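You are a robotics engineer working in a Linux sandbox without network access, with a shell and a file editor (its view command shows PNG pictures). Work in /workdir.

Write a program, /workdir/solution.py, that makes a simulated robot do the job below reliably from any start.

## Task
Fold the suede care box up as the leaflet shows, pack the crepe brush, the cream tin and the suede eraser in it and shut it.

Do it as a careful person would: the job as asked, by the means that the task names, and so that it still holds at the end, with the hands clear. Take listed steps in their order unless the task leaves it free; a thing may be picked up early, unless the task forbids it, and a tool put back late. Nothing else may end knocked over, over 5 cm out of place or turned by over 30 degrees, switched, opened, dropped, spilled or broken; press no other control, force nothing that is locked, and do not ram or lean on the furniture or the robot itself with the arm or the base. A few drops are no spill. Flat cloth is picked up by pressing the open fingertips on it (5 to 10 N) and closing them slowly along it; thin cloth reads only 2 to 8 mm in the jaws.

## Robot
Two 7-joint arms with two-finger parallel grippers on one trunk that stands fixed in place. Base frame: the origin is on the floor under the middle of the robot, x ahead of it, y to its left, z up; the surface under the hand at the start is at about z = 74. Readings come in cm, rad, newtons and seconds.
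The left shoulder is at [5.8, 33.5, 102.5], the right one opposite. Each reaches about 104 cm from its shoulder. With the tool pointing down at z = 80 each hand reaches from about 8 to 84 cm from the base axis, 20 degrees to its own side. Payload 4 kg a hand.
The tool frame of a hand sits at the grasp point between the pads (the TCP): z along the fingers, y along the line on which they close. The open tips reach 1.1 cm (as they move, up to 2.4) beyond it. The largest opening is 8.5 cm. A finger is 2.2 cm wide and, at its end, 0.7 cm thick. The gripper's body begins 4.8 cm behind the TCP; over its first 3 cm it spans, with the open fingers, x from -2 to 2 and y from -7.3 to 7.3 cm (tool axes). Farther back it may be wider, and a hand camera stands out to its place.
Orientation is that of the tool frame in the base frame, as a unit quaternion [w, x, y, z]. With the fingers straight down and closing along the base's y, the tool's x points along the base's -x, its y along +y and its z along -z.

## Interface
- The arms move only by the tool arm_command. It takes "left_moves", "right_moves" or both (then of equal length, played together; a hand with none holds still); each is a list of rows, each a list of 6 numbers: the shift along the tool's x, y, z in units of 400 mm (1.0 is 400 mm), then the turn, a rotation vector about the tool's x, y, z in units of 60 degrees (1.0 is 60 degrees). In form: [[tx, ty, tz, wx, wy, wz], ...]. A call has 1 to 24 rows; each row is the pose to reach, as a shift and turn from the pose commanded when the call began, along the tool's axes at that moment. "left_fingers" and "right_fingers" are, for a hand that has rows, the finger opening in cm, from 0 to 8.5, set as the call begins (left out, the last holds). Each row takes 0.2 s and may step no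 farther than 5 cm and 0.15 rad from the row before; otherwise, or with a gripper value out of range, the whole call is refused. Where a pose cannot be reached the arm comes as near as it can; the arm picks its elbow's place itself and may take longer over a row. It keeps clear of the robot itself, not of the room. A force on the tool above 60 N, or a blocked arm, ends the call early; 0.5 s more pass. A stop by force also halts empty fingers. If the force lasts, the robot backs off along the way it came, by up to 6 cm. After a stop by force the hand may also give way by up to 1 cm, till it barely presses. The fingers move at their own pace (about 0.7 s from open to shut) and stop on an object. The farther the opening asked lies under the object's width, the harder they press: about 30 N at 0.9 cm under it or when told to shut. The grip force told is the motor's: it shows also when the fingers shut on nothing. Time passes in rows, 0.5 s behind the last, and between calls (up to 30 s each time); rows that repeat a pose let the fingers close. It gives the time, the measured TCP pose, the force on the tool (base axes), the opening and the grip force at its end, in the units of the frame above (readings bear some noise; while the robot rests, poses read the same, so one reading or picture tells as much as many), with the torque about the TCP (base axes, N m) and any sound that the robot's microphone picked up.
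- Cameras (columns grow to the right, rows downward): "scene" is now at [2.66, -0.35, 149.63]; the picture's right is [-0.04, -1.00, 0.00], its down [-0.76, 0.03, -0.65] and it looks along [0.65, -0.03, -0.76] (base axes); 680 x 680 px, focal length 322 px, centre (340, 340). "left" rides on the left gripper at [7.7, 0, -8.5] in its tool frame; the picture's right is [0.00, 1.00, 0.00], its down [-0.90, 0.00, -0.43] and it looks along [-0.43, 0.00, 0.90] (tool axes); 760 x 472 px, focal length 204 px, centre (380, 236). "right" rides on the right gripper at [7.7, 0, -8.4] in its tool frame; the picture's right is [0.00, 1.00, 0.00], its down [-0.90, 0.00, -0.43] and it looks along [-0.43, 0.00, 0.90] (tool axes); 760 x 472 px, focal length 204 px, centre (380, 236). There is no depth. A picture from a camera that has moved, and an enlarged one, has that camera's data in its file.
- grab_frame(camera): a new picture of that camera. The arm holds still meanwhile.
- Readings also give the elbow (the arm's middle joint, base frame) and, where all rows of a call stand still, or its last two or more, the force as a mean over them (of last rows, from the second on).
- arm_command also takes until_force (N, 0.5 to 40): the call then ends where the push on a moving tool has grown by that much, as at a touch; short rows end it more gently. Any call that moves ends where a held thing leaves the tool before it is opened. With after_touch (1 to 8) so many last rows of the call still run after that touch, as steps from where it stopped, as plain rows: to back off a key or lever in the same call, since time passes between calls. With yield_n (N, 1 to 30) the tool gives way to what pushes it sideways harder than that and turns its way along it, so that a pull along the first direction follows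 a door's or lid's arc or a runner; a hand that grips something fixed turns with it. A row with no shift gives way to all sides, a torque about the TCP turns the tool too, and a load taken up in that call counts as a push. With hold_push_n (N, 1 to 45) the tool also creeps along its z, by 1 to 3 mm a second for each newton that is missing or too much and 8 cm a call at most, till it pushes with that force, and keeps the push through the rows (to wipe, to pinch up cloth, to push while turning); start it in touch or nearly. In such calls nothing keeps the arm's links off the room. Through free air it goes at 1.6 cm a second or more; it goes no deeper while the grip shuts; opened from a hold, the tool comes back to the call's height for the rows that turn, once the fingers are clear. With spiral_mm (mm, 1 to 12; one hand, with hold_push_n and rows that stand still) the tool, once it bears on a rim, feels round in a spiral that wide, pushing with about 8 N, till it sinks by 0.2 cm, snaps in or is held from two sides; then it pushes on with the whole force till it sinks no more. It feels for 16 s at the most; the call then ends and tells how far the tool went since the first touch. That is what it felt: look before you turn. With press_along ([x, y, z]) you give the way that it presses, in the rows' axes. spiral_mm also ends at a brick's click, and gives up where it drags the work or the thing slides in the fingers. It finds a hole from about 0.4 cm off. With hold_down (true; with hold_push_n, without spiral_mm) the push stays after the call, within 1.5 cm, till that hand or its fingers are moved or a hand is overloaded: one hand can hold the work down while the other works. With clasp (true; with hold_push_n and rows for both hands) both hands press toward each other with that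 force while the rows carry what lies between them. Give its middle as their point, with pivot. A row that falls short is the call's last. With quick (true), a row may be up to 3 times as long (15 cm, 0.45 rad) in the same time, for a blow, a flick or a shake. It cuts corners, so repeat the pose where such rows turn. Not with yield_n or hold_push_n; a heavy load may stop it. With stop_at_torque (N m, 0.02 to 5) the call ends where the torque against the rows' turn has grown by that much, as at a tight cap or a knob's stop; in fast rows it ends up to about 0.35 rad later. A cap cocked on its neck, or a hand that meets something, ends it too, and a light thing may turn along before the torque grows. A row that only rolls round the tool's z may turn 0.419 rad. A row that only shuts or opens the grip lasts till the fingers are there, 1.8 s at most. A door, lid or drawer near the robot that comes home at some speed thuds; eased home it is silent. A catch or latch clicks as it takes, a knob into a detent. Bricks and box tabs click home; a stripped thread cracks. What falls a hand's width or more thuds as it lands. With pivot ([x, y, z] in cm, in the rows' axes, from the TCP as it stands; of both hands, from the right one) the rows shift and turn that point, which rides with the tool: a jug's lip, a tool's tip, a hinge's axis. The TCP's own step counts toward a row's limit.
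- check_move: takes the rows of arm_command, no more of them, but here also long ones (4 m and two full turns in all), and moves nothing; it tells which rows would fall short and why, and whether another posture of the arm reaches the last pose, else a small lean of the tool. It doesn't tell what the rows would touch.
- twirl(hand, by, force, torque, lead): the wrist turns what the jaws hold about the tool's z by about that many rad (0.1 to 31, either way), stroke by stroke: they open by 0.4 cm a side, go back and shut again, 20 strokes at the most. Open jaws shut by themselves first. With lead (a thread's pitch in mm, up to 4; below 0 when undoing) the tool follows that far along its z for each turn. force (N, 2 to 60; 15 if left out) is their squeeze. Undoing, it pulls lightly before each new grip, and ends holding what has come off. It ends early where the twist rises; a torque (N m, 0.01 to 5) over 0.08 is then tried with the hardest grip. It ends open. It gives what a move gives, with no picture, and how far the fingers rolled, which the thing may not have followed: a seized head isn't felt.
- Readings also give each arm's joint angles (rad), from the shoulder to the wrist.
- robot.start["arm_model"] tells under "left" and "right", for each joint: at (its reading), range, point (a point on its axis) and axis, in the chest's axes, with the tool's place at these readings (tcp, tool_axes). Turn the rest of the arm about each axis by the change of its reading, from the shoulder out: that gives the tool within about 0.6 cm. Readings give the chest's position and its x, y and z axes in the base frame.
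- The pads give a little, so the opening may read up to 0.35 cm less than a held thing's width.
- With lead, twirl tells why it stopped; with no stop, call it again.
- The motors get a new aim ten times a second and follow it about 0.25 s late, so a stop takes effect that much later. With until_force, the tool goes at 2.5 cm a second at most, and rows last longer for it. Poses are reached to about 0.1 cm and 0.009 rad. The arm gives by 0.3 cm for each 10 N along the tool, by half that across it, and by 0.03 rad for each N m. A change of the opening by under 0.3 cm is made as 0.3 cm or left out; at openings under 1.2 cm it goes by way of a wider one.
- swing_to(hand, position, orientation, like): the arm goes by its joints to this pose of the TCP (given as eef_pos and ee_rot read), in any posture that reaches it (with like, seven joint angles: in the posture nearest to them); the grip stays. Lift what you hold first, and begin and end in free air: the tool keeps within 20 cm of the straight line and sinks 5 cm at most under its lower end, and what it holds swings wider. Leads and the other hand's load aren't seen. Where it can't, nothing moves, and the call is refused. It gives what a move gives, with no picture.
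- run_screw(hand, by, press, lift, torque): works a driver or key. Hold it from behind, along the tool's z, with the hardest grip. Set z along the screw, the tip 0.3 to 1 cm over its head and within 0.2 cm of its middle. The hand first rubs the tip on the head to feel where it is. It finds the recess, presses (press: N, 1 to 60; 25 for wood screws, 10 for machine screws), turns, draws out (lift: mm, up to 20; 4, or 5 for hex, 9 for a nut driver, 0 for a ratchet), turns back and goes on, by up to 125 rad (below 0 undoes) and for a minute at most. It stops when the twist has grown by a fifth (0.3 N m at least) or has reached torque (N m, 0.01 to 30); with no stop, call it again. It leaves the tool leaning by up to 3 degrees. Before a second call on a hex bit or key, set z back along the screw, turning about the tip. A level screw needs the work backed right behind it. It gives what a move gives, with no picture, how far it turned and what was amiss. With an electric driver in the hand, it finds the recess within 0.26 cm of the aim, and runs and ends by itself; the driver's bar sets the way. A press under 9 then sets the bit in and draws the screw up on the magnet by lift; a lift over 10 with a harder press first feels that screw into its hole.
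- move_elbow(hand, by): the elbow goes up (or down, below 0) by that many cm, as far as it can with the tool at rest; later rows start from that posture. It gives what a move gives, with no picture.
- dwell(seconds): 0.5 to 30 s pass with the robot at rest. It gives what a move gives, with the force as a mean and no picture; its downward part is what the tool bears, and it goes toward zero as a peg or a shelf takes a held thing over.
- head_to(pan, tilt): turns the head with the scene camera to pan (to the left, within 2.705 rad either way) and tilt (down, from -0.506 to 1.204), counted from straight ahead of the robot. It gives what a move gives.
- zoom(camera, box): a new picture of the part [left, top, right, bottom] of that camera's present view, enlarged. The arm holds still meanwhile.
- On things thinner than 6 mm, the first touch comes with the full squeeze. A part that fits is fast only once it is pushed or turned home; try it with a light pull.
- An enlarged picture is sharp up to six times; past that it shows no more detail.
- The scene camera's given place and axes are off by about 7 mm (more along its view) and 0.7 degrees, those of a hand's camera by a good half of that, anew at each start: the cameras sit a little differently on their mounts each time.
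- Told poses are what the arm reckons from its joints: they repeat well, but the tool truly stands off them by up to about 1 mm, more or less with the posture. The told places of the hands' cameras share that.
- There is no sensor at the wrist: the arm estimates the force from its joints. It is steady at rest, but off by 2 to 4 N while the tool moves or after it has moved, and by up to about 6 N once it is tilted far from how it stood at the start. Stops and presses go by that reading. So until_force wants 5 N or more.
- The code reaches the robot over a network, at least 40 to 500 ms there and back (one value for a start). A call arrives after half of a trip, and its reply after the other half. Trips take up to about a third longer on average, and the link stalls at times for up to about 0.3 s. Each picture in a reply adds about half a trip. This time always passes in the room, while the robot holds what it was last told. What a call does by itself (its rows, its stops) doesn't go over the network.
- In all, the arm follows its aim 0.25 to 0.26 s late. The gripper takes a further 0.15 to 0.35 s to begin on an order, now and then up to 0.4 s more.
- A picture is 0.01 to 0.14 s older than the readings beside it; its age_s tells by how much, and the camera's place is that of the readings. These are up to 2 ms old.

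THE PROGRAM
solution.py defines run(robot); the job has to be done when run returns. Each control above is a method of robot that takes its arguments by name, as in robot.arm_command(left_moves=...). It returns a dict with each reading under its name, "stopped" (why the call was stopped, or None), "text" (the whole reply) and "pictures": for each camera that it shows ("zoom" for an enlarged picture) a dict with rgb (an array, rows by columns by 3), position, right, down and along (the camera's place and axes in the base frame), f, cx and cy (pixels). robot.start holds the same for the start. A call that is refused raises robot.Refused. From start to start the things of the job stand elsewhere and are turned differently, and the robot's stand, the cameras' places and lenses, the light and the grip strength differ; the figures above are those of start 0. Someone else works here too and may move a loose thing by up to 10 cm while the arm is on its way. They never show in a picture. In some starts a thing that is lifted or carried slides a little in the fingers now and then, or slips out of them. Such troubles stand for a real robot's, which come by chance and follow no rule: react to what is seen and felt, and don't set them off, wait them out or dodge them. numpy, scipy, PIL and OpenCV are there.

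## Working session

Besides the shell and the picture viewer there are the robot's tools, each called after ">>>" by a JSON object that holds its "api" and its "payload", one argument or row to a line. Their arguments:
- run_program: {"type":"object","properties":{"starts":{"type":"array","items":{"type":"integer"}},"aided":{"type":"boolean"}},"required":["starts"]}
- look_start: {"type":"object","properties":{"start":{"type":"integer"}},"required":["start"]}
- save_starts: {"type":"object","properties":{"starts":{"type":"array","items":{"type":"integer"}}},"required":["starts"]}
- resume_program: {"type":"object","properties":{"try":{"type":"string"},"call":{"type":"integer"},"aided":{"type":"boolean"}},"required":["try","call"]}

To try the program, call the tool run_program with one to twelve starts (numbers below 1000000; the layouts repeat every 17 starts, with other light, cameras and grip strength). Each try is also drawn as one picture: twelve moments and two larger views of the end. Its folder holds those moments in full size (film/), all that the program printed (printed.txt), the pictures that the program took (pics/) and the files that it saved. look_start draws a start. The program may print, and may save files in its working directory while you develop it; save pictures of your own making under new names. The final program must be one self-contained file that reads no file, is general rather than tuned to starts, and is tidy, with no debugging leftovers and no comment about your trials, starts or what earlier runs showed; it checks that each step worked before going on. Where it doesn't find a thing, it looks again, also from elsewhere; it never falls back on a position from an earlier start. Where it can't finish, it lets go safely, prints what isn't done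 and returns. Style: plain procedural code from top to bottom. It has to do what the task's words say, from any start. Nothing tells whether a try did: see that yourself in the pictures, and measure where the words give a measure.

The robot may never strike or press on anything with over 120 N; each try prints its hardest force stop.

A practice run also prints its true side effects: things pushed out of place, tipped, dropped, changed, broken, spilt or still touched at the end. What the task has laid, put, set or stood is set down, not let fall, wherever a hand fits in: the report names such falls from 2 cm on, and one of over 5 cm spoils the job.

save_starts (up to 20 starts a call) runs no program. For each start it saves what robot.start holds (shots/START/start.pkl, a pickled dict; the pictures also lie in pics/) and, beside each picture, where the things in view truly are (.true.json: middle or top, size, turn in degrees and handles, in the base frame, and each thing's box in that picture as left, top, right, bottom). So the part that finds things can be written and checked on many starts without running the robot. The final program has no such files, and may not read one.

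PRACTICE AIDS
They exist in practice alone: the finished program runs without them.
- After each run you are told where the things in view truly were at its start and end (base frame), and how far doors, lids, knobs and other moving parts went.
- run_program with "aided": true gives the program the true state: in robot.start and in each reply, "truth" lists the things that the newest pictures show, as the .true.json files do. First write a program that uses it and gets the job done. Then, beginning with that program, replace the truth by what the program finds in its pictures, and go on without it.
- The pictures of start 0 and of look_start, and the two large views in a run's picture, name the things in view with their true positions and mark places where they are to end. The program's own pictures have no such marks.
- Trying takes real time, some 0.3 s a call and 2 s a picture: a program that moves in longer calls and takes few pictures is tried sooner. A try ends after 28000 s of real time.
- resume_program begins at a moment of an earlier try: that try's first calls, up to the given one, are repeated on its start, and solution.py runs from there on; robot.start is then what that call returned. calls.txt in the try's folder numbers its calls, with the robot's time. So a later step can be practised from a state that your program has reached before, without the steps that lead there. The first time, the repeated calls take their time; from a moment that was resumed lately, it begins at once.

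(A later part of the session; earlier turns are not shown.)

>>> {"api": "run_program", "payload": {
  "starts": [53,60,63,65,66,67,105,211,346,1004,5002,77788]
}}

```text
start 53: the program ran to its end; ended at 1231 s after 471 calls; force stops 0; side effects: none; picture: runs/066_start53/film.png
truly, at the start (base frame, cm): suede care box middle [63.0, -13.6, 74.1], turned -178.0 degrees; crepe brush middle [66.3, 24.7, 75.3], turned -1.0 degrees; suede care box inside top [63.0, -13.8, 74.3], turned -178.0 degrees; cream tin middle [63.1, 11.5, 75.1], turned 102.0 degrees; suede eraser middle [53.3, 9.9, 74.9], turned 9.0 degrees; suede care box right back ear middle [52.1, -24.1, 74.1], turned to 0.0 degrees (shut 90.0, open 0.0); suede care box right side middle [51.8, -14.0, 74.1], turned to -0.0 degrees (shut 90.0, open 0.0); suede care box right lid wing middle [53.4, -34.2, 74.1], turned to 0.0 degrees (shut 90.0, open 0.0); suede care box back wall middle [63.3, -23.9, 74.1], turned to -0.0 degrees (shut 90.0, open 0.0); suede care box lid middle [63.6, -33.6, 74.1], turned to 0.0 degrees (shut 90.0, open 0.0); suede care box right front ear middle [51.5, -3.7, 74.1], turned to -0.0 degrees (shut 90.0, open 0.0); suede care box front wall middle [62.7, -3.4, 74.1], turned to -0.0 degrees (shut 90.0, open 0.0); suede care box lid flap middle [63.8, -42.8, 74.1], turned to 0.0 degrees (shut 90.0, open 0.0); suede care box left back ear middle [74.5, -23.5, 74.1], turned to 0.0 degrees (shut 90.0, open 0.0); suede care box wall top middle [62.6, -0.5, 74.1], turned to -0.0 degrees (shut 90.0, open 0.0); suede care box left lid wing middle [73.7, -33.6, 74.1], turned to 0.0 degrees (shut 90.0, open 0.0)
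truly, at the end (base frame, cm): suede care box middle [56.3, -12.4, 74.1], turned 155.0 degrees; crepe brush middle [54.7, -16.3, 75.6], turned -25.0 degrees; suede care box inside top [56.3, -12.5, 74.3], turned 155.0 degrees; suede eraser middle [53.7, -9.9, 75.2], turned -25.0 degrees; suede care box back wall middle [53.1, -19.4, 76.7], turned to 87.9 degrees (shut 90.0, open 0.0); suede care box right back ear middle [48.1, -16.6, 76.7], turned to 90.1 degrees (shut 90.0, open 0.0)
truly, parts that move: suede care box right back ear turns from 90 (shut) to 0 (open) degrees: 0 at the start, -27.9 to 153.1 on the way, 90.1 at the end; suede care box right side turns from 90 (shut) to 0 (open) degrees: -0 at the start, -0 to 146.7 on the way, 90.6 at the end; suede care box right lid wing turns from 90 (shut) to 0 (open) degrees: 0 at the start, 0 to 159.4 on the way, 95.5 at the end; suede care box back wall turns from 90 (shut) to 0 (open) degrees: -0 at the start, -0.7 to 90.5 on the way, 87.9 at the end; suede care box lid turns from 90 (shut) to 0 (open) degrees: 0 at the start, -0.6 to 94.6 on the way, 94.6 at the end; suede care box right front ear turns from 90 (shut) to 0 (open) degrees: -0 at the start, -27.9 to 143.4 on the way, 89.6 at the end; suede care box front wall turns from 90 (shut) to 0 (open) degrees: -0 at the start, -0 to 90.9 on the way, 89.4 at the end; suede care box lid flap turns from 90 (shut) to 0 (open) degrees: 0 at the start, 0 to 117.1 on the way, 85.2 at the end
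The box is folded, packed and shut.

start 60: the program ran to its end; ended at 1403 s after 485 calls; force stops 0; side effects: none; picture: runs/066_start60/film.png
truly, at the start (base frame, cm): suede care box middle [61.3, -15.5, 74.1], turned -178.0 degrees; crepe brush middle [83.7, 2.4, 75.3], turned 105.0 degrees; suede care box inside top [61.3, -15.6, 74.3], turned -178.0 degrees; cream tin middle [69.4, 25.9, 75.1], turned 131.0 degrees; suede eraser middle [53.1, 18.9, 74.9], turned -159.0 degrees; suede care box right side middle [50.1, -15.8, 74.1], turned to -0.0 degrees (shut 90.0, open 0.0); suede care box right back ear middle [50.5, -26.0, 74.1], turned to 0.0 degrees (shut 90.0, open 0.0); suede care box right front ear middle [49.8, -5.6, 74.1], turned to -0.0 degrees (shut 90.0, open 0.0); suede care box back wall middle [61.7, -25.7, 74.1], turned to -0.0 degrees (shut 90.0, open 0.0); suede care box front wall middle [61.0, -5.3, 74.1], turned to -0.0 degrees (shut 90.0, open 0.0); suede care box right lid wing middle [51.8, -36.0, 74.1], turned to 0.0 degrees (shut 90.0, open 0.0); suede care box wall top middle [60.9, -2.4, 74.1], turned to -0.0 degrees (shut 90.0, open 0.0); suede care box lid middle [62.0, -35.4, 74.1], turned to 0.0 degrees (shut 90.0, open 0.0); suede care box inner wall middle [60.8, 0.5, 74.1], turned to -0.0 degrees (shut 90.0, open 0.0); suede care box left side middle [72.5, -15.1, 74.1], turned to -0.0 degrees (shut 90.0, open 0.0); suede care box left back ear middle [72.8, -25.3, 74.1], turned to 0.0 degrees (shut 90.0, open 0.0)
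truly, at the end (base frame, cm): suede care box middle [56.4, -15.0, 74.1], turned 155.0 degrees; suede eraser middle [53.8, -12.5, 75.2], turned 154.0 degrees; suede care box back wall middle [53.1, -22.0, 76.7], turned to 87.7 degrees (shut 90.0, open 0.0); suede care box right back ear middle [48.1, -19.2, 76.7], turned to 90.1 degrees (shut 90.0, open 0.0)
truly, parts that move: suede care box right side turns from 90 (shut) to 0 (open) degrees: -0 at the start, -0 to 146.5 on the way, 90.7 at the end; suede care box right back ear turns from 90 (shut) to 0 (open) degrees: 0 at the start, -27.9 to 153 on the way, 90.1 at the end; suede care box right front ear turns from 90 (shut) to 0 (open) degrees: -0 at the start, -27.9 to 140.1 on the way, 89.6 at the end; suede care box back wall turns from 90 (shut) to 0 (open) degrees: -0 at the start, -0.3 to 90.5 on the way, 87.7 at the end; suede care box front wall turns from 90 (shut) to 0 (open) degrees: -0 at the start, -0 to 90.7 on the way, 89.5 at the end; suede care box right lid wing turns from 90 (shut) to 0 (open) degrees: 0 at the start, 0 to 158 on the way, 94.6 at the end; suede care box wall top turns from 90 (shut) to 0 (open) degrees: -0 at the start, -0 to 98.4 on the way, 93.9 at the end; suede care box lid turns from 90 (shut) to 0 (open) degrees: 0 at the start, -1 to 93.5 on the way, 93.5 at the end
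The box is folded, packed and shut.

start 63: the program ran to its end; ended at 1369 s after 474 calls; force stops 0; side effects: none; picture: runs/066_start63/film.png
truly, at the start (base frame, cm): suede care box middle [64.5, 4.1, 74.1], turned 179.0 degrees; crepe brush middle [79.9, 33.8, 75.3], turned 84.0 degrees; suede care box inside top [64.5, 3.9, 74.3], turned 179.0 degrees; cream tin middle [71.2, 30.6, 75.1], turned 43.0 degrees; suede eraser middle [62.8, 28.5, 74.9], turned -54.0 degrees; suede care box right back ear middle [53.1, -5.8, 74.1], turned to 0.0 degrees (shut 90.0, open 0.0); suede care box right lid wing middle [53.9, -15.9, 74.1], turned to 0.0 degrees (shut 90.0, open 0.0); suede care box right side middle [53.3, 4.4, 74.1], turned to -0.0 degrees (shut 90.0, open 0.0); suede care box back wall middle [64.3, -6.1, 74.1], turned to -0.0 degrees (shut 90.0, open 0.0); suede care box lid middle [64.0, -15.8, 74.1], turned to 0.0 degrees (shut 90.0, open 0.0); suede care box right front ear middle [53.5, 14.6, 74.1], turned to -0.0 degrees (shut 90.0, open 0.0); suede care box inner wall middle [64.9, 20.1, 74.1], turned to -0.0 degrees (shut 90.0, open 0.0); suede care box wall top middle [64.8, 17.2, 74.1], turned to -0.0 degrees (shut 90.0, open 0.0); suede care box lid flap middle [63.8, -25.0, 74.1], turned to 0.0 degrees (shut 90.0, open 0.0); suede care box front wall middle [64.7, 14.3, 74.1], turned to -0.0 degrees (shut 90.0, open 0.0); suede care box left lid wing middle [74.2, -16.4, 74.1], turned to 0.0 degrees (shut 90.0, open 0.0)
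truly, at the end (base frame, cm): suede care box middle [61.8, -10.8, 74.1], turned 155.0 degrees; suede eraser middle [59.1, -7.9, 75.2], turned -24.0 degrees; pincushion middle [64.0, -71.0, 75.5], turned -90.0 degrees
truly, parts that move: suede care box right back ear turns from 90 (shut) to 0 (open) degrees: 0 at the start, -27.9 to 156.3 on the way, 90.2 at the end; suede care box right lid wing turns from 90 (shut) to 0 (open) degrees: 0 at the start, 0 to 158.4 on the way, 94.9 at the end; suede care box right side turns from 90 (shut) to 0 (open) degrees: -0 at the start, -0 to 146.8 on the way, 91.2 at the end; suede care box back wall turns from 90 (shut) to 0 (open) degrees: -0 at the start, -1.3 to 90.6 on the way, 87.7 at the end; suede care box lid turns from 90 (shut) to 0 (open) degrees: 0 at the start, -1.3 to 94.4 on the way, 94.4 at the end; suede care box right front ear turns from 90 (shut) to 0 (open) degrees: -0 at the start, -27.9 to 143.9 on the way, 89.6 at the end; suede care box inner wall turns from 90 (shut) to 0 (open) degrees: -0 at the start, -0 to 110.2 on the way, 87.1 at the end; suede care box wall top turns from 90 (shut) to 0 (open) degrees: -0 at the start, -0 to 98.4 on the way, 92.1 at the end
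The box is folded, packed and shut.

start 65: the program ran to its end; ended at 82 s after 37 calls; force stops 0; side effects: none; picture: runs/066_start65/film.png
truly, at the start (base frame, cm): suede care box middle [65.0, -18.1, 74.1], turned 148.0 degrees; crepe brush middle [71.6, 14.4, 75.3], turned -38.0 degrees; suede care box inside top [64.9, -18.3, 74.3], turned 148.0 degrees; cream tin middle [81.4, 21.9, 75.1], turned 7.0 degrees; suede eraser middle [53.3, 25.4, 74.9], turned 104.0 degrees; suede care box right back ear middle [50.1, -20.9, 74.1], turned to 0.0 degrees (shut 90.0, open 0.0); suede care box right lid wing middle [45.7, -30.0, 74.1], turned to 0.0 degrees (shut 90.0, open 0.0); suede care box right side middle [55.4, -12.2, 74.1], turned to -0.0 degrees (shut 90.0, open 0.0); suede care box back wall middle [59.6, -26.8, 74.1], turned to -0.0 degrees (shut 90.0, open 0.0); suede care box lid middle [54.5, -35.1, 74.1], turned to 0.0 degrees (shut 90.0, open 0.0); suede care box right front ear middle [60.9, -3.5, 74.1], turned to -0.0 degrees (shut 90.0, open 0.0); suede care box lid flap middle [49.6, -42.9, 74.1], turned to 0.0 degrees (shut 90.0, open 0.0)
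truly, at the end (base frame, cm): suede care box middle [65.0, -18.1, 74.1], turned 148.0 degrees; crepe brush middle [71.6, 14.4, 75.3], turned -38.0 degrees; suede care box inside top [64.9, -18.3, 74.3], turned 148.0 degrees; cream tin middle [81.4, 21.9, 75.1], turned 7.0 degrees; suede eraser middle [53.3, 25.4, 74.9], turned 104.0 degrees; suede care box lid flap middle [49.6, -42.9, 74.1], turned to 0.0 degrees (shut 90.0, open 0.0); suede care box right lid wing middle [45.7, -30.0, 74.1], turned to 0.0 degrees (shut 90.0, open 0.0); suede care box lid middle [54.5, -35.1, 74.1], turned to 0.0 degrees (shut 90.0, open 0.0); suede care box left lid wing middle [62.9, -40.7, 74.1], turned to 0.0 degrees (shut 90.0, open 0.0); suede care box right back ear middle [50.1, -20.9, 74.1], turned to 0.0 degrees (shut 90.0, open 0.0); suede care box back wall middle [59.6, -26.8, 74.1], turned to -0.0 degrees (shut 90.0, open 0.0)
truly, parts that move: suede care box right back ear turns from 90 (shut) to 0 (open) degrees: 0 at the start, 0 to 0 on the way, 0 at the end; suede care box right lid wing turns from 90 (shut) to 0 (open) degrees: 0 at the start, 0 to 0 on the way, 0 at the end; suede care box right side turns from 90 (shut) to 0 (open) degrees: -0 at the start, -0 to -0 on the way, -0 at the end; suede care box back wall turns from 90 (shut) to 0 (open) degrees: -0 at the start, -0 to -0 on the way, -0 at the end; suede care box lid turns from 90 (shut) to 0 (open) degrees: 0 at the start, 0 to 0 on the way, 0 at the end; suede care box right front ear turns from 90 (shut) to 0 (open) degrees: -0 at the start, -0 to -0 on the way, -0 at the end; suede care box lid flap turns from 90 (shut) to 0 (open) degrees: 0 at the start, 0 to 0 on the way, 0 at the end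; suede care box left lid wing turns from 90 (shut) to 0 (open) degrees: 0 at the start, 0 to 0 on the way, 0 at the end
Stopped, as the flat box is not to be seen. Not done: find the box; fold the first side up; fold the second side up; turn the right back ear in; turn the right front ear in; turn the left back ear in; turn the left front ear in; fold the front wall up; roll the inner wall over and seat its tabs; set the left back ear square; set the right back ear square; fold the lid flap up; fold the left wing up; fold the right wing up; fold the back wall up; pack the crepe brush; pack the cream tin; pack the suede eraser; get all three things to lie inside; shut the lid

start 66: the program ran to its end; ended at 1306 s after 499 calls; force stops 0; side effects: none; picture: runs/066_start66/film.png
truly, at the start (base frame, cm): suede care box middle [64.7, -24.3, 74.1], turned 175.0 degrees; crepe brush middle [89.2, 15.3, 75.3], turned -110.0 degrees; suede care box inside top [64.7, -24.5, 74.3], turned 175.0 degrees; cream tin middle [65.9, -0.6, 75.1], turned 88.0 degrees; suede eraser middle [60.2, 8.5, 74.9], turned -31.0 degrees; suede care box right side middle [53.5, -23.3, 74.1], turned to -0.0 degrees (shut 90.0, open 0.0); suede care box right front ear middle [54.4, -13.1, 74.1], turned to -0.0 degrees (shut 90.0, open 0.0); suede care box right back ear middle [52.6, -33.5, 74.1], turned to 0.0 degrees (shut 90.0, open 0.0); suede care box front wall middle [65.6, -14.2, 74.1], turned to -0.0 degrees (shut 90.0, open 0.0); suede care box back wall middle [63.8, -34.5, 74.1], turned to -0.0 degrees (shut 90.0, open 0.0); suede care box wall top middle [65.9, -11.3, 74.1], turned to -0.0 degrees (shut 90.0, open 0.0); suede care box right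 lid wing middle [52.8, -43.6, 74.1], turned to 0.0 degrees (shut 90.0, open 0.0); suede care box inner wall middle [66.1, -8.4, 74.1], turned to -0.0 degrees (shut 90.0, open 0.0); suede care box lid middle [62.9, -44.2, 74.1], turned to 0.0 degrees (shut 90.0, open 0.0); suede care box left side middle [75.9, -25.3, 74.1], turned to -0.0 degrees (shut 90.0, open 0.0); suede care box left front ear middle [76.8, -15.1, 74.1], turned to -0.0 degrees (shut 90.0, open 0.0)
truly, at the end (base frame, cm): suede care box middle [56.5, -18.4, 74.1], turned 155.0 degrees; suede care box inside top [56.4, -18.5, 74.3], turned 155.0 degrees; cream tin middle [60.4, -17.8, 75.4], turned 120.0 degrees; suede eraser middle [53.7, -15.8, 75.2], turned -25.0 degrees; suede care box right back ear middle [48.2, -22.5, 76.7], turned to 90.1 degrees (shut 90.0, open 0.0); suede care box back wall middle [53.3, -25.4, 76.7], turned to 87.8 degrees (shut 90.0, open 0.0); suede care box lid middle [56.2, -19.0, 79.0], turned to 94.3 degrees (shut 90.0, open 0.0)
truly, parts that move: suede care box right side turns from 90 (shut) to 0 (open) degrees: -0 at the start, -0 to 145.4 on the way, 89.8 at the end; suede care box right front ear turns from 90 (shut) to 0 (open) degrees: -0 at the start, -25.9 to 141.4 on the way, 89.6 at the end; suede care box right back ear turns from 90 (shut) to 0 (open) degrees: 0 at the start, -25.9 to 154.4 on the way, 90.1 at the end; suede care box front wall turns from 90 (shut) to 0 (open) degrees: -0 at the start, -0 to 90.7 on the way, 89.4 at the end; suede care box back wall turns from 90 (shut) to 0 (open) degrees: -0 at the start, -0.2 to 90.5 on the way, 87.8 at the end; suede care box wall top turns from 90 (shut) to 0 (open) degrees: -0 at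 the start, -0 to 97.9 on the way, 90 at the end; suede care box right lid wing turns from 90 (shut) to 0 (open) degrees: 0 at the start, 0 to 156.9 on the way, 94 at the end; suede care box inner wall turns from 90 (shut) to 0 (open) degrees: -0 at the start, -0 to 109.1 on the way, 89.2 at the end
The box is folded, packed and shut.

start 67: the program ran to its end; ended at 95 s after 37 calls; force stops 0; side effects: none; picture: runs/066_start67/film.png
truly, at the start (base frame, cm): suede care box middle [65.9, -22.9, 74.1], turned -159.0 degrees; crepe brush middle [72.9, 4.4, 75.3], turned 167.0 degrees; suede care box inside top [65.9, -23.0, 74.3], turned -159.0 degrees; cream tin middle [66.6, 17.1, 75.1], turned 52.0 degrees; suede eraser middle [57.5, 9.9, 74.9], turned 78.0 degrees; suede care box right front ear middle [51.7, -17.4, 74.1], turned to -0.0 degrees (shut 90.0, open 0.0); suede care box right side middle [55.4, -26.9, 74.1], turned to -0.0 degrees (shut 90.0, open 0.0); suede care box front wall middle [62.2, -13.3, 74.1], turned to -0.0 degrees (shut 90.0, open 0.0); suede care box wall top middle [61.1, -10.6, 74.1], turned to -0.0 degrees (shut 90.0, open 0.0); suede care box inner wall middle [60.1, -8.0, 74.1], turned to -0.0 degrees (shut 90.0, open 0.0); suede care box right back ear middle [59.1, -36.4, 74.1], turned to 0.0 degrees (shut 90.0, open 0.0); suede care box back wall middle [69.6, -32.4, 74.1], turned to -0.0 degrees (shut 90.0, open 0.0); suede care box left front ear middle [72.6, -9.2, 74.1], turned to -0.0 degrees (shut 90.0, open 0.0); suede care box left side middle [76.3, -18.8, 74.1], turned to -0.0 degrees (shut 90.0, open 0.0); suede care box right lid wing middle [63.7, -45.4, 74.1], turned to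 0.0 degrees (shut 90.0, open 0.0); suede care box left back ear middle [80.0, -28.3, 74.1], turned to 0.0 degrees (shut 90.0, open 0.0)
truly, at the end (base frame, cm): suede care box middle [65.9, -22.9, 74.1], turned -159.0 degrees; crepe brush middle [72.9, 4.4, 75.3], turned 167.0 degrees; suede care box inside top [65.9, -23.0, 74.3], turned -159.0 degrees; cream tin middle [66.6, 17.1, 75.1], turned 52.0 degrees; suede eraser middle [57.5, 9.9, 74.9], turned 78.0 degrees; suede care box right back ear middle [59.1, -36.4, 74.1], turned to 0.0 degrees (shut 90.0, open 0.0); suede care box right lid wing middle [63.7, -45.4, 74.1], turned to 0.0 degrees (shut 90.0, open 0.0); suede care box right side middle [55.4, -26.9, 74.1], turned to -0.0 degrees (shut 90.0, open 0.0)
truly, parts that move: suede care box right front ear turns from 90 (shut) to 0 (open) degrees: -0 at the start, -0 to -0 on the way, -0 at the end; suede care box right side turns from 90 (shut) to 0 (open) degrees: -0 at the start, -0 to -0 on the way, -0 at the end; suede care box front wall turns from 90 (shut) to 0 (open) degrees: -0 at the start, -0 to -0 on the way, -0 at the end; suede care box wall top turns from 90 (shut) to 0 (open) degrees: -0 at the start, -0 to -0 on the way, -0 at the end; suede care box inner wall turns from 90 (shut) to 0 (open) degrees: -0 at the start, -0 to -0 on the way, -0 at the end; suede care box right back ear turns from 90 (shut) to 0 (open) degrees: 0 at the start, 0 to 0 on the way, 0 at the end; suede care box back wall turns from 90 (shut) to 0 (open) degrees: -0 at the start, -0 to -0 on the way, -0 at the end; suede care box left front ear turns from 90 (shut) to 0 (open) degrees: -0 at the start, -0 to -0 on the way, -0 at the end
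Stopped, as the flat box is not to be seen. Not done: find the box; fold the first side up; fold the second side up; turn the right back ear in; turn the right front ear in; turn the left back ear in; turn the left front ear in; fold the front wall up; roll the inner wall over and seat its tabs; set the left back ear square; set the right back ear square; fold the lid flap up; fold the left wing up; fold the right wing up; fold the back wall up; pack the crepe brush; pack the cream tin; pack the suede eraser; get all three things to lie inside; shut the lid

start 105: the program ran to its end; ended at 1231 s after 478 calls; force stops 0; side effects: none; picture: runs/066_start105/film.png
truly, at the start (base frame, cm): suede care box middle [63.2, -21.4, 74.1], turned 168.0 degrees; crepe brush middle [49.4, 13.2, 75.3], turned -159.0 degrees; suede care box inside top [63.2, -21.6, 74.3], turned 168.0 degrees; cream tin middle [62.4, 4.0, 75.1], turned 90.0 degrees; suede eraser middle [51.6, 1.5, 74.9], turned -59.0 degrees; suede care box right back ear middle [50.2, -29.0, 74.1], turned to 0.0 degrees (shut 90.0, open 0.0); suede care box right side middle [52.3, -19.0, 74.1], turned to -0.0 degrees (shut 90.0, open 0.0); suede care box back wall middle [61.1, -31.4, 74.1], turned to -0.0 degrees (shut 90.0, open 0.0); suede care box right lid wing middle [49.1, -39.1, 74.1], turned to 0.0 degrees (shut 90.0, open 0.0); suede care box right front ear middle [54.4, -9.0, 74.1], turned to -0.0 degrees (shut 90.0, open 0.0); suede care box lid middle [59.1, -40.9, 74.1], turned to 0.0 degrees (shut 90.0, open 0.0); suede care box inner wall middle [66.6, -5.8, 74.1], turned to -0.0 degrees (shut 90.0, open 0.0); suede care box wall top middle [66.0, -8.6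, 74.1], turned to -0.0 degrees (shut 90.0, open 0.0); suede care box front wall middle [65.4, -11.4, 74.1], turned to -0.0 degrees (shut 90.0, open 0.0); suede care box left back ear middle [72.1, -33.7, 74.1], turned to 0.0 degrees (shut 90.0, open 0.0); suede care box lid flap middle [57.1, -49.9, 74.1], turned to 0.0 degrees (shut 90.0, open 0.0)
truly, at the end (base frame, cm): suede care box middle [51.4, -21.2, 74.1], turned 155.0 degrees; crepe brush middle [49.5, -24.9, 75.6], turned 154.0 degrees; suede eraser middle [48.5, -18.6, 75.2], turned -25.0 degrees; suede care box back wall middle [48.1, -28.2, 76.7], turned to 87.9 degrees (shut 90.0, open 0.0); suede care box right back ear middle [43.1, -25.4, 76.7], turned to 90.1 degrees (shut 90.0, open 0.0); suede care box lid middle [51.1, -21.8, 78.9], turned to 94.6 degrees (shut 90.0, open 0.0); suede care box right lid wing middle [43.9, -18.2, 77.0], turned to 93.6 degrees (shut 90.0, open 0.0); suede care box right side middle [43.6, -17.5, 76.7], turned to 90.4 degrees (shut 90.0, open 0.0); suede care box left lid wing middle [58.5, -25.0, 77.0], turned to 92.9 degrees (shut 90.0, open 0.0); suede care box left side middle [59.2, -24.8, 76.7], turned to 89.8 degrees (shut 90.0, open 0.0)
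truly, parts that move: suede care box right back ear turns from 90 (shut) to 0 (open) degrees: 0 at the start, -27.9 to 154.7 on the way, 90.1 at the end; suede care box right side turns from 90 (shut) to 0 (open) degrees: -0 at the start, -0 to 146.6 on the way, 90.4 at the end; suede care box back wall turns from 90 (shut) to 0 (open) degrees: -0 at the start, -0.3 to 90.5 on the way, 87.9 at the end; suede care box right lid wing turns from 90 (shut) to 0 (open) degrees: 0 at the start, 0 to 156.2 on the way, 93.6 at the end; suede care box right front ear turns from 90 (shut) to 0 (open) degrees: -0 at the start, -27.9 to 142.5 on the way, 89.6 at the end; suede care box lid turns from 90 (shut) to 0 (open) degrees: 0 at the start, -0.7 to 94.6 on the way, 94.6 at the end; suede care box inner wall turns from 90 (shut) to 0 (open) degrees: -0 at the start, -0 to 109.8 on the way, 90.8 at the end; suede care box wall top turns from 90 (shut) to 0 (open) degrees: -0 at the start, -0 to 96.7 on the way, 88.4 at the end
The box is folded, packed and shut.

start 211: the program ran to its end; ended at 1239 s after 472 calls; force stops 0; side effects: none; picture: runs/066_start211/film.png
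truly, at the start (base frame, cm): suede care box middle [64.2, -6.2, 74.1], turned 165.0 degrees; crepe brush middle [90.8, 24.3, 75.3], turned 52.0 degrees; suede care box inside top [64.1, -6.4, 74.3], turned 165.0 degrees; cream tin middle [77.8, 16.7, 75.1], turned 68.0 degrees; suede eraser middle [67.9, 20.6, 74.9], turned 151.0 degrees; suede care box right back ear middle [50.7, -13.1, 74.1], turned to 0.0 degrees (shut 90.0, open 0.0); suede care box right lid wing middle [49.0, -23.1, 74.1], turned to 0.0 degrees (shut 90.0, open 0.0); suede care box back wall middle [61.5, -16.1, 74.1], turned to -0.0 degrees (shut 90.0, open 0.0); suede care box lid middle [58.9, -25.5, 74.1], turned to -0.0 degrees (shut 90.0, open 0.0); suede care box right side middle [53.3, -3.3, 74.1], turned to -0.0 degrees (shut 90.0, open 0.0); suede care box lid flap middle [56.5, -34.4, 74.1], turned to 0.0 degrees (shut 90.0, open 0.0); suede care box left lid wing middle [68.6, -28.4, 74.1], turned to 0.0 degrees (shut 90.0, open 0.0); suede care box left back ear middle [72.3, -19.0, 74.1], turned to 0.0 degrees (shut 90.0, open 0.0); suede care box right front ear middle [56.0, 6.6, 74.1], turned to -0.0 degrees (shut 90.0, open 0.0); suede care box left side middle [75.0, -9.2, 74.1], turned to -0.0 degrees (shut 90.0, open 0.0); suede care box front wall middle [66.8, 3.6, 74.1], turned to -0.0 degrees (shut 90.0, open 0.0)
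truly, at the end (base frame, cm): suede care box middle [61.7, -10.9, 74.1], turned 155.0 degrees; suede eraser middle [58.8, -8.3, 75.2], turned 154.0 degrees; pincushion middle [64.0, -71.0, 75.5], turned -90.0 degrees
truly, parts that move: suede care box right back ear turns from 90 (shut) to 0 (open) degrees: 0 at the start, -27.9 to 156.2 on the way, 86.9 at the end; suede care box right lid wing turns from 90 (shut) to 0 (open) degrees: 0 at the start, 0 to 155.7 on the way, 93.2 at the end; suede care box back wall turns from 90 (shut) to 0 (open) degrees: -0 at the start, -1.5 to 90.6 on the way, 87.7 at the end; suede care box lid turns from 90 (shut) to 0 (open) degrees: -0 at the start, -1.5 to 94 on the way, 94 at the end; suede care box right side turns from 90 (shut) to 0 (open) degrees: -0 at the start, -0 to 146.4 on the way, 90.3 at the end; suede care box lid flap turns from 90 (shut) to 0 (open) degrees: 0 at the start, 0 to 118.7 on the way, 85.7 at the end; suede care box left lid wing turns from 90 (shut) to 0 (open) degrees: 0 at the start, 0 to 156.1 on the way, 93.5 at the end; suede care box left back ear turns from 90 (shut) to 0 (open) degrees: 0 at the start, -28.9 to 155.8 on the way, 90.3 at the end
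The box is folded, packed and shut.

start 346: the program ran to its end; ended at 1267 s after 511 calls; force stops 0; side effects: none; picture: runs/066_start346/film.png
truly, at the start (base frame, cm): suede care box middle [57.7, -1.5, 74.1], turned 167.0 degrees; crepe brush middle [74.9, 19.2, 75.3], turned -165.0 degrees; suede care box inside top [57.7, -1.7, 74.3], turned 167.0 degrees; cream tin middle [67.6, 29.5, 75.1], turned 36.0 degrees; suede eraser middle [82.0, -2.2, 74.9], turned 172.0 degrees; suede care box lid middle [53.3, -20.9, 74.1], turned to -0.0 degrees (shut 90.0, open 0.0); suede care box right lid wing middle [43.3, -19.0, 74.1], turned to 0.0 degrees (shut 90.0, open 0.0); suede care box back wall middle [55.4, -11.5, 74.1], turned to -0.0 degrees (shut 90.0, open 0.0); suede care box lid flap middle [51.3, -30.0, 74.1], turned to 0.0 degrees (shut 90.0, open 0.0); suede care box right back ear middle [44.5, -9.0, 74.1], turned to 0.0 degrees (shut 90.0, open 0.0); suede care box right front ear middle [49.0, 11.0, 74.1], turned to -0.0 degrees (shut 90.0, open 0.0); suede care box left lid wing middle [63.1, -23.5, 74.1], turned to 0.0 degrees (shut 90.0, open 0.0); suede care box inner wall middle [61.2, 14.1, 74.1], turned to -0.0 degrees (shut 90.0, open 0.0); suede care box left back ear middle [66.4, -13.9, 74.1], turned to 0.0 degrees (shut 90.0, open 0.0); suede care box wall top middle [60.6, 11.3, 74.1], turned to -0.0 degrees (shut 90.0, open 0.0); suede care box front wall middle [59.9, 8.5, 74.1], turned to -0.0 degrees (shut 90.0, open 0.0)
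truly, at the end (base frame, cm): suede care box middle [56.6, -17.2, 74.1], turned 155.0 degrees; suede eraser middle [53.7, -14.6, 75.2], turned 154.0 degrees; suede care box back wall middle [53.3, -24.3, 76.7], turned to 87.7 degrees (shut 90.0, open 0.0); suede care box right back ear middle [48.3, -21.4, 76.6], turned to 90.1 degrees (shut 90.0, open 0.0); pincushion middle [59.0, -76.0, 75.5], turned -90.0 degrees
truly, parts that move: suede care box lid turns from 90 (shut) to 0 (open) degrees: -0 at the start, -0.8 to 94.2 on the way, 94.2 at the end; suede care box right lid wing turns from 90 (shut) to 0 (open) degrees: 0 at the start, 0 to 156.5 on the way, 93.7 at the end; suede care box back wall turns from 90 (shut) to 0 (open) degrees: -0 at the start, -1.1 to 90.5 on the way, 87.7 at the end; suede care box lid flap turns from 90 (shut) to 0 (open) degrees: 0 at the start, 0 to 116.6 on the way, 85.5 at the end; suede care box right back ear turns from 90 (shut) to 0 (open) degrees: 0 at the start, -27.9 to 154.5 on the way, 90.1 at the end; suede care box right front ear turns from 90 (shut) to 0 (open) degrees: -0 at the start, -27.9 to 140.8 on the way, 89.6 at the end; suede care box left lid wing turns from 90 (shut) to 0 (open) degrees: 0 at the start, 0 to 157.4 on the way, 94.3 at the end; suede care box inner wall turns from 90 (shut) to 0 (open) degrees: -0 at the start, -0 to 109.2 on the way, 89.1 at the end
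The box is folded, packed and shut.

start 1004: the program ran to its end; ended at 1241 s after 474 calls; force stops 0; side effects: none; picture: runs/066_start1004/film.png
truly, at the start (base frame, cm): suede care box middle [62.3, -25.4, 74.1], turned 178.0 degrees; crepe brush middle [73.0, 2.0, 75.3], turned -142.0 degrees; suede care box inside top [62.3, -25.6, 74.3], turned 178.0 degrees; cream tin middle [87.2, 11.2, 75.1], turned -35.0 degrees; suede eraser middle [53.3, -1.1, 74.9], turned -130.0 degrees; suede care box right back ear middle [50.8, -35.2, 74.1], turned to 0.0 degrees (shut 90.0, open 0.0); suede care box right side middle [51.1, -25.0, 74.1], turned to -0.0 degrees (shut 90.0, open 0.0); suede care box right lid wing middle [51.5, -45.3, 74.1], turned to 0.0 degrees (shut 90.0, open 0.0); suede care box back wall middle [62.0, -35.6, 74.1], turned to -0.0 degrees (shut 90.0, open 0.0); suede care box right front ear middle [51.5, -14.8, 74.1], turned to -0.0 degrees (shut 90.0, open 0.0); suede care box inner wall middle [62.9, -9.5, 74.1], turned to -0.0 degrees (shut 90.0, open 0.0); suede care box lid middle [61.6, -45.3, 74.1], turned to 0.0 degrees (shut 90.0, open 0.0); suede care box wall top middle [62.8, -12.3, 74.1], turned to -0.0 degrees (shut 90.0, open 0.0); suede care box front wall middle [62.7, -15.2, 74.1], turned to -0.0 degrees (shut 90.0, open 0.0); suede care box lid flap middle [61.3, -54.6, 74.1], turned to 0.0 degrees (shut 90.0, open 0.0); suede care box left back ear middle [73.2, -36.0, 74.1], turned to 0.0 degrees (shut 90.0, open 0.0)
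truly, at the end (base frame, cm): suede care box middle [56.6, -23.0, 74.1], turned 155.0 degrees; crepe brush middle [54.5, -26.6, 75.6], turned 155.0 degrees; suede care box inside top [56.5, -23.1, 74.3], turned 155.0 degrees; cream tin middle [60.5, -22.4, 75.4], turned -17.0 degrees; suede eraser middle [53.3, -20.2, 75.2], turned -25.0 degrees; suede care box right back ear middle [48.3, -27.2, 76.7], turned to 90.1 degrees (shut 90.0, open 0.0); suede care box back wall middle [53.3, -30.0, 76.7], turned to 87.8 degrees (shut 90.0, open 0.0); suede care box lid middle [56.3, -23.6, 79.0], turned to 93.9 degrees (shut 90.0, open 0.0); suede care box right lid wing middle [49.0, -20.0, 77.1], turned to 92.9 degrees (shut 90.0, open 0.0); suede care box right side middle [48.7, -19.3, 76.7], turned to 90.5 degrees (shut 90.0, open 0.0)
truly, parts that move: suede care box right back ear turns from 90 (shut) to 0 (open) degrees: 0 at the start, -27.9 to 154.7 on the way, 90.1 at the end; suede care box right side turns from 90 (shut) to 0 (open) degrees: -0 at the start, -0 to 146.5 on the way, 90.5 at the end; suede care box right lid wing turns from 90 (shut) to 0 (open) degrees: 0 at the start, 0 to 155.2 on the way, 92.9 at the end; suede care box back wall turns from 90 (shut) to 0 (open) degrees: -0 at the start, -0.4 to 90.5 on the way, 87.8 at the end; suede care box right front ear turns from 90 (shut) to 0 (open) degrees: -0 at the start, -27.9 to 142.3 on the way, 89.6 at the end; suede care box inner wall turns from 90 (shut) to 0 (open) degrees: -0 at the start, -0 to 109.2 on the way, 86.9 at the end; suede care box lid turns from 90 (shut) to 0 (open) degrees: 0 at the start, -0.7 to 93.9 on the way, 93.9 at the end; suede care box wall top turns from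 90 (shut) to 0 (open) degrees: -0 at the start, -0 to 98 on the way, 92.3 at the end
The box is folded, packed and shut.

start 5002: the program ran to its end; ended at 1409 s after 474 calls; force stops 0; side effects: none; picture: runs/066_start5002/film.png
truly, at the start (base frame, cm): suede care box middle [62.0, -8.6, 74.1], turned 157.0 degrees; crepe brush middle [89.0, 11.2, 75.3], turned 163.0 degrees; suede care box inside top [62.0, -8.8, 74.3], turned 157.0 degrees; cream tin middle [68.3, 25.2, 75.1], turned 178.0 degrees; suede eraser middle [54.0, 20.5, 74.9], turned 46.0 degrees; suede care box right back ear middle [47.7, -13.6, 74.1], turned to 0.0 degrees (shut 90.0, open 0.0); suede care box right side middle [51.7, -4.2, 74.1], turned to -0.0 degrees (shut 90.0, open 0.0); suede care box right lid wing middle [44.7, -23.2, 74.1], turned to 0.0 degrees (shut 90.0, open 0.0); suede care box back wall middle [58.0, -18.0, 74.1], turned to -0.0 degrees (shut 90.0, open 0.0); suede care box lid middle [54.2, -26.9, 74.1], turned to -0.0 degrees (shut 90.0, open 0.0); suede care box right front ear middle [55.8, 5.2, 74.1], turned to -0.0 degrees (shut 90.0, open 0.0); suede care box front wall middle [66.1, 0.8, 74.1], turned to -0.0 degrees (shut 90.0, open 0.0); suede care box lid flap middle [50.5, -35.4, 74.1], turned to 0.0 degrees (shut 90.0, open 0.0); suede care box wall top middle [67.2, 3.4, 74.1], turned to -0.0 degrees (shut 90.0, open 0.0); suede care box left back ear middle [68.3, -22.4, 74.1], turned to 0.0 degrees (shut 90.0, open 0.0); suede care box left side middle [72.3, -13.0, 74.1], turned to -0.0 degrees (shut 90.0, open 0.0)
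truly, at the end (base frame, cm): suede care box middle [61.5, -11.0, 74.1], turned 155.0 degrees; suede eraser middle [58.4, -8.2, 75.2], turned -26.0 degrees
truly, parts that move: suede care box right back ear turns from 90 (shut) to 0 (open) degrees: 0 at the start, -27.9 to 157.7 on the way, 90 at the end; suede care box right side turns from 90 (shut) to 0 (open) degrees: -0 at the start, -0 to 146.5 on the way, 90.6 at the end; suede care box right lid wing turns from 90 (shut) to 0 (open) degrees: 0 at the start, 0 to 154.6 on the way, 92.5 at the end; suede care box back wall turns from 90 (shut) to 0 (open) degrees: -0 at the start, -1.4 to 90.5 on the way, 87.7 at the end; suede care box lid turns from 90 (shut) to 0 (open) degrees: -0 at the start, -1.4 to 93.9 on the way, 93.9 at the end; suede care box right front ear turns from 90 (shut) to 0 (open) degrees: -0 at the start, -27.9 to 142.3 on the way, 89.6 at the end; suede care box front wall turns from 90 (shut) to 0 (open) degrees: -0 at the start, -0 to 90.7 on the way, 89.4 at the end; suede care box lid flap turns from 90 (shut) to 0 (open) degrees: 0 at the start, 0 to 116.1 on the way, 85.8 at the end
The box is folded, packed and shut.

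start 77788: the program ran to its end; ended at 1355 s after 489 calls; force stops 0; side effects: none; picture: runs/066_start77788/film.png
truly, at the start (base frame, cm): suede care box middle [57.7, -23.8, 74.1], turned -179.0 degrees; crepe brush middle [55.0, 2.6, 75.3], turned 91.0 degrees; suede care box inside top [57.7, -24.0, 74.3], turned -179.0 degrees; cream tin middle [82.7, 5.9, 75.1], turned -2.0 degrees; suede eraser middle [64.2, 5.3, 74.9], turned -16.0 degrees; suede care box right back ear middle [46.7, -34.2, 74.1], turned to 0.0 degrees (shut 90.0, open 0.0); suede care box right lid wing middle [47.9, -44.2, 74.1], turned to 0.0 degrees (shut 90.0, open 0.0); suede care box back wall middle [57.9, -34.0, 74.1], turned to -0.0 degrees (shut 90.0, open 0.0); suede care box lid middle [58.1, -43.7, 74.1], turned to 0.0 degrees (shut 90.0, open 0.0); suede care box right side middle [46.5, -24.0, 74.1], turned to -0.0 degrees (shut 90.0, open 0.0); suede care box lid flap middle [58.2, -53.0, 74.1], turned to 0.0 degrees (shut 90.0, open 0.0); suede care box left lid wing middle [68.2, -43.8, 74.1], turned to 0.0 degrees (shut 90.0, open 0.0); suede care box left back ear middle [69.1, -33.8, 74.1], turned to 0.0 degrees (shut 90.0, open 0.0); suede care box left side middle [68.9, -23.6, 74.1], turned to -0.0 degrees (shut 90.0, open 0.0); suede care box right front ear middle [46.3, -13.8, 74.1], turned to -0.0 degrees (shut 90.0, open 0.0); suede care box front wall middle [57.5, -13.6, 74.1], turned to -0.0 degrees (shut 90.0, open 0.0)
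truly, at the end (base frame, cm): suede care box middle [56.6, -21.7, 74.1], turned 156.0 degrees; suede eraser middle [53.7, -19.1, 75.2], turned -25.0 degrees; suede care box right back ear middle [48.3, -25.9, 76.7], turned to 90.1 degrees (shut 90.0, open 0.0); suede care box back wall middle [53.4, -28.7, 76.7], turned to 87.9 degrees (shut 90.0, open 0.0); suede care box lid middle [56.3, -22.3, 79.0], turned to 94.3 degrees (shut 90.0, open 0.0); suede care box right lid wing middle [49.1, -18.7, 77.0], turned to 93.4 degrees (shut 90.0, open 0.0); suede care box right side middle [48.8, -18.1, 76.7], turned to 90.3 degrees (shut 90.0, open 0.0)
truly, parts that move: suede care box right back ear turns from 90 (shut) to 0 (open) degrees: 0 at the start, -24.8 to 153.7 on the way, 90.1 at the end; suede care box right lid wing turns from 90 (shut) to 0 (open) degrees: 0 at the start, 0 to 156.1 on the way, 93.4 at the end; suede care box back wall turns from 90 (shut) to 0 (open) degrees: -0 at the start, -0.9 to 90.5 on the way, 87.9 at the end; suede care box lid turns from 90 (shut) to 0 (open) degrees: 0 at the start, -0.6 to 94.3 on the way, 94.3 at the end; suede care box right side turns from 90 (shut) to 0 (open) degrees: -0 at the start, -0 to 145 on the way, 90.3 at the end; suede care box lid flap turns from 90 (shut) to 0 (open) degrees: 0 at the start, 0 to 113.8 on the way, 85.5 at the end; suede care box left lid wing turns from 90 (shut) to 0 (open) degrees: 0 at the start, 0 to 158 on the way, 94.7 at the end; suede care box left back ear turns from 90 (shut) to 0 (open) degrees: 0 at the start, -35.7 to 160.7 on the way, 91.6 at the end
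The box is folded, packed and shut.
```

```bash
cd /workdir && cp solution.py old/v7/solution_final.py; for d in runs/066_*; do echo $d: $(tail -2 $d/printed.txt | cut -c1-200); done; ls runs/066_start53 runs/066_start53/film; ls runs/066_start53/pics | tail -4
```

```text
runs/066_start1004: The box is folded, packed and shut.
runs/066_start105: The box is folded, packed and shut.
runs/066_start211: The box is folded, packed and shut.
runs/066_start346: The box is folded, packed and shut.
runs/066_start5002: The box is folded, packed and shut.
runs/066_start53: The box is folded, packed and shut.
runs/066_start60: The box is folded, packed and shut.
runs/066_start63: The box is folded, packed and shut.
runs/066_start65: Stopped, as the flat box is not to be seen. Not done: find the box; fold the first side up; fold the second side up; turn the right back ear in; turn the right front ear in; turn the left back ear in;
runs/066_start66: The box is folded, packed and shut.
runs/066_start67: Stopped, as the flat box is not to be seen. Not done: find the box; fold the first side up; fold the second side up; turn the right back ear in; turn the right front ear in; turn the left back ear in;
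runs/066_start77788: The box is folded, packed and shut.
runs/066_start53:
calls.txt
film
film.png
pics
printed.txt
solution.py

runs/066_start53/film:
00_0s.png
01_45s.png
02_79s.png
03_136s.png
04_203s.png
05_290s.png
06_404s.png
07_570s.png
08_785s.png
09_934s.png
10_1094s.png
11_1231s.png
508_zoom.json
508_zoom.png
526_zoom.json
526_zoom.png
```

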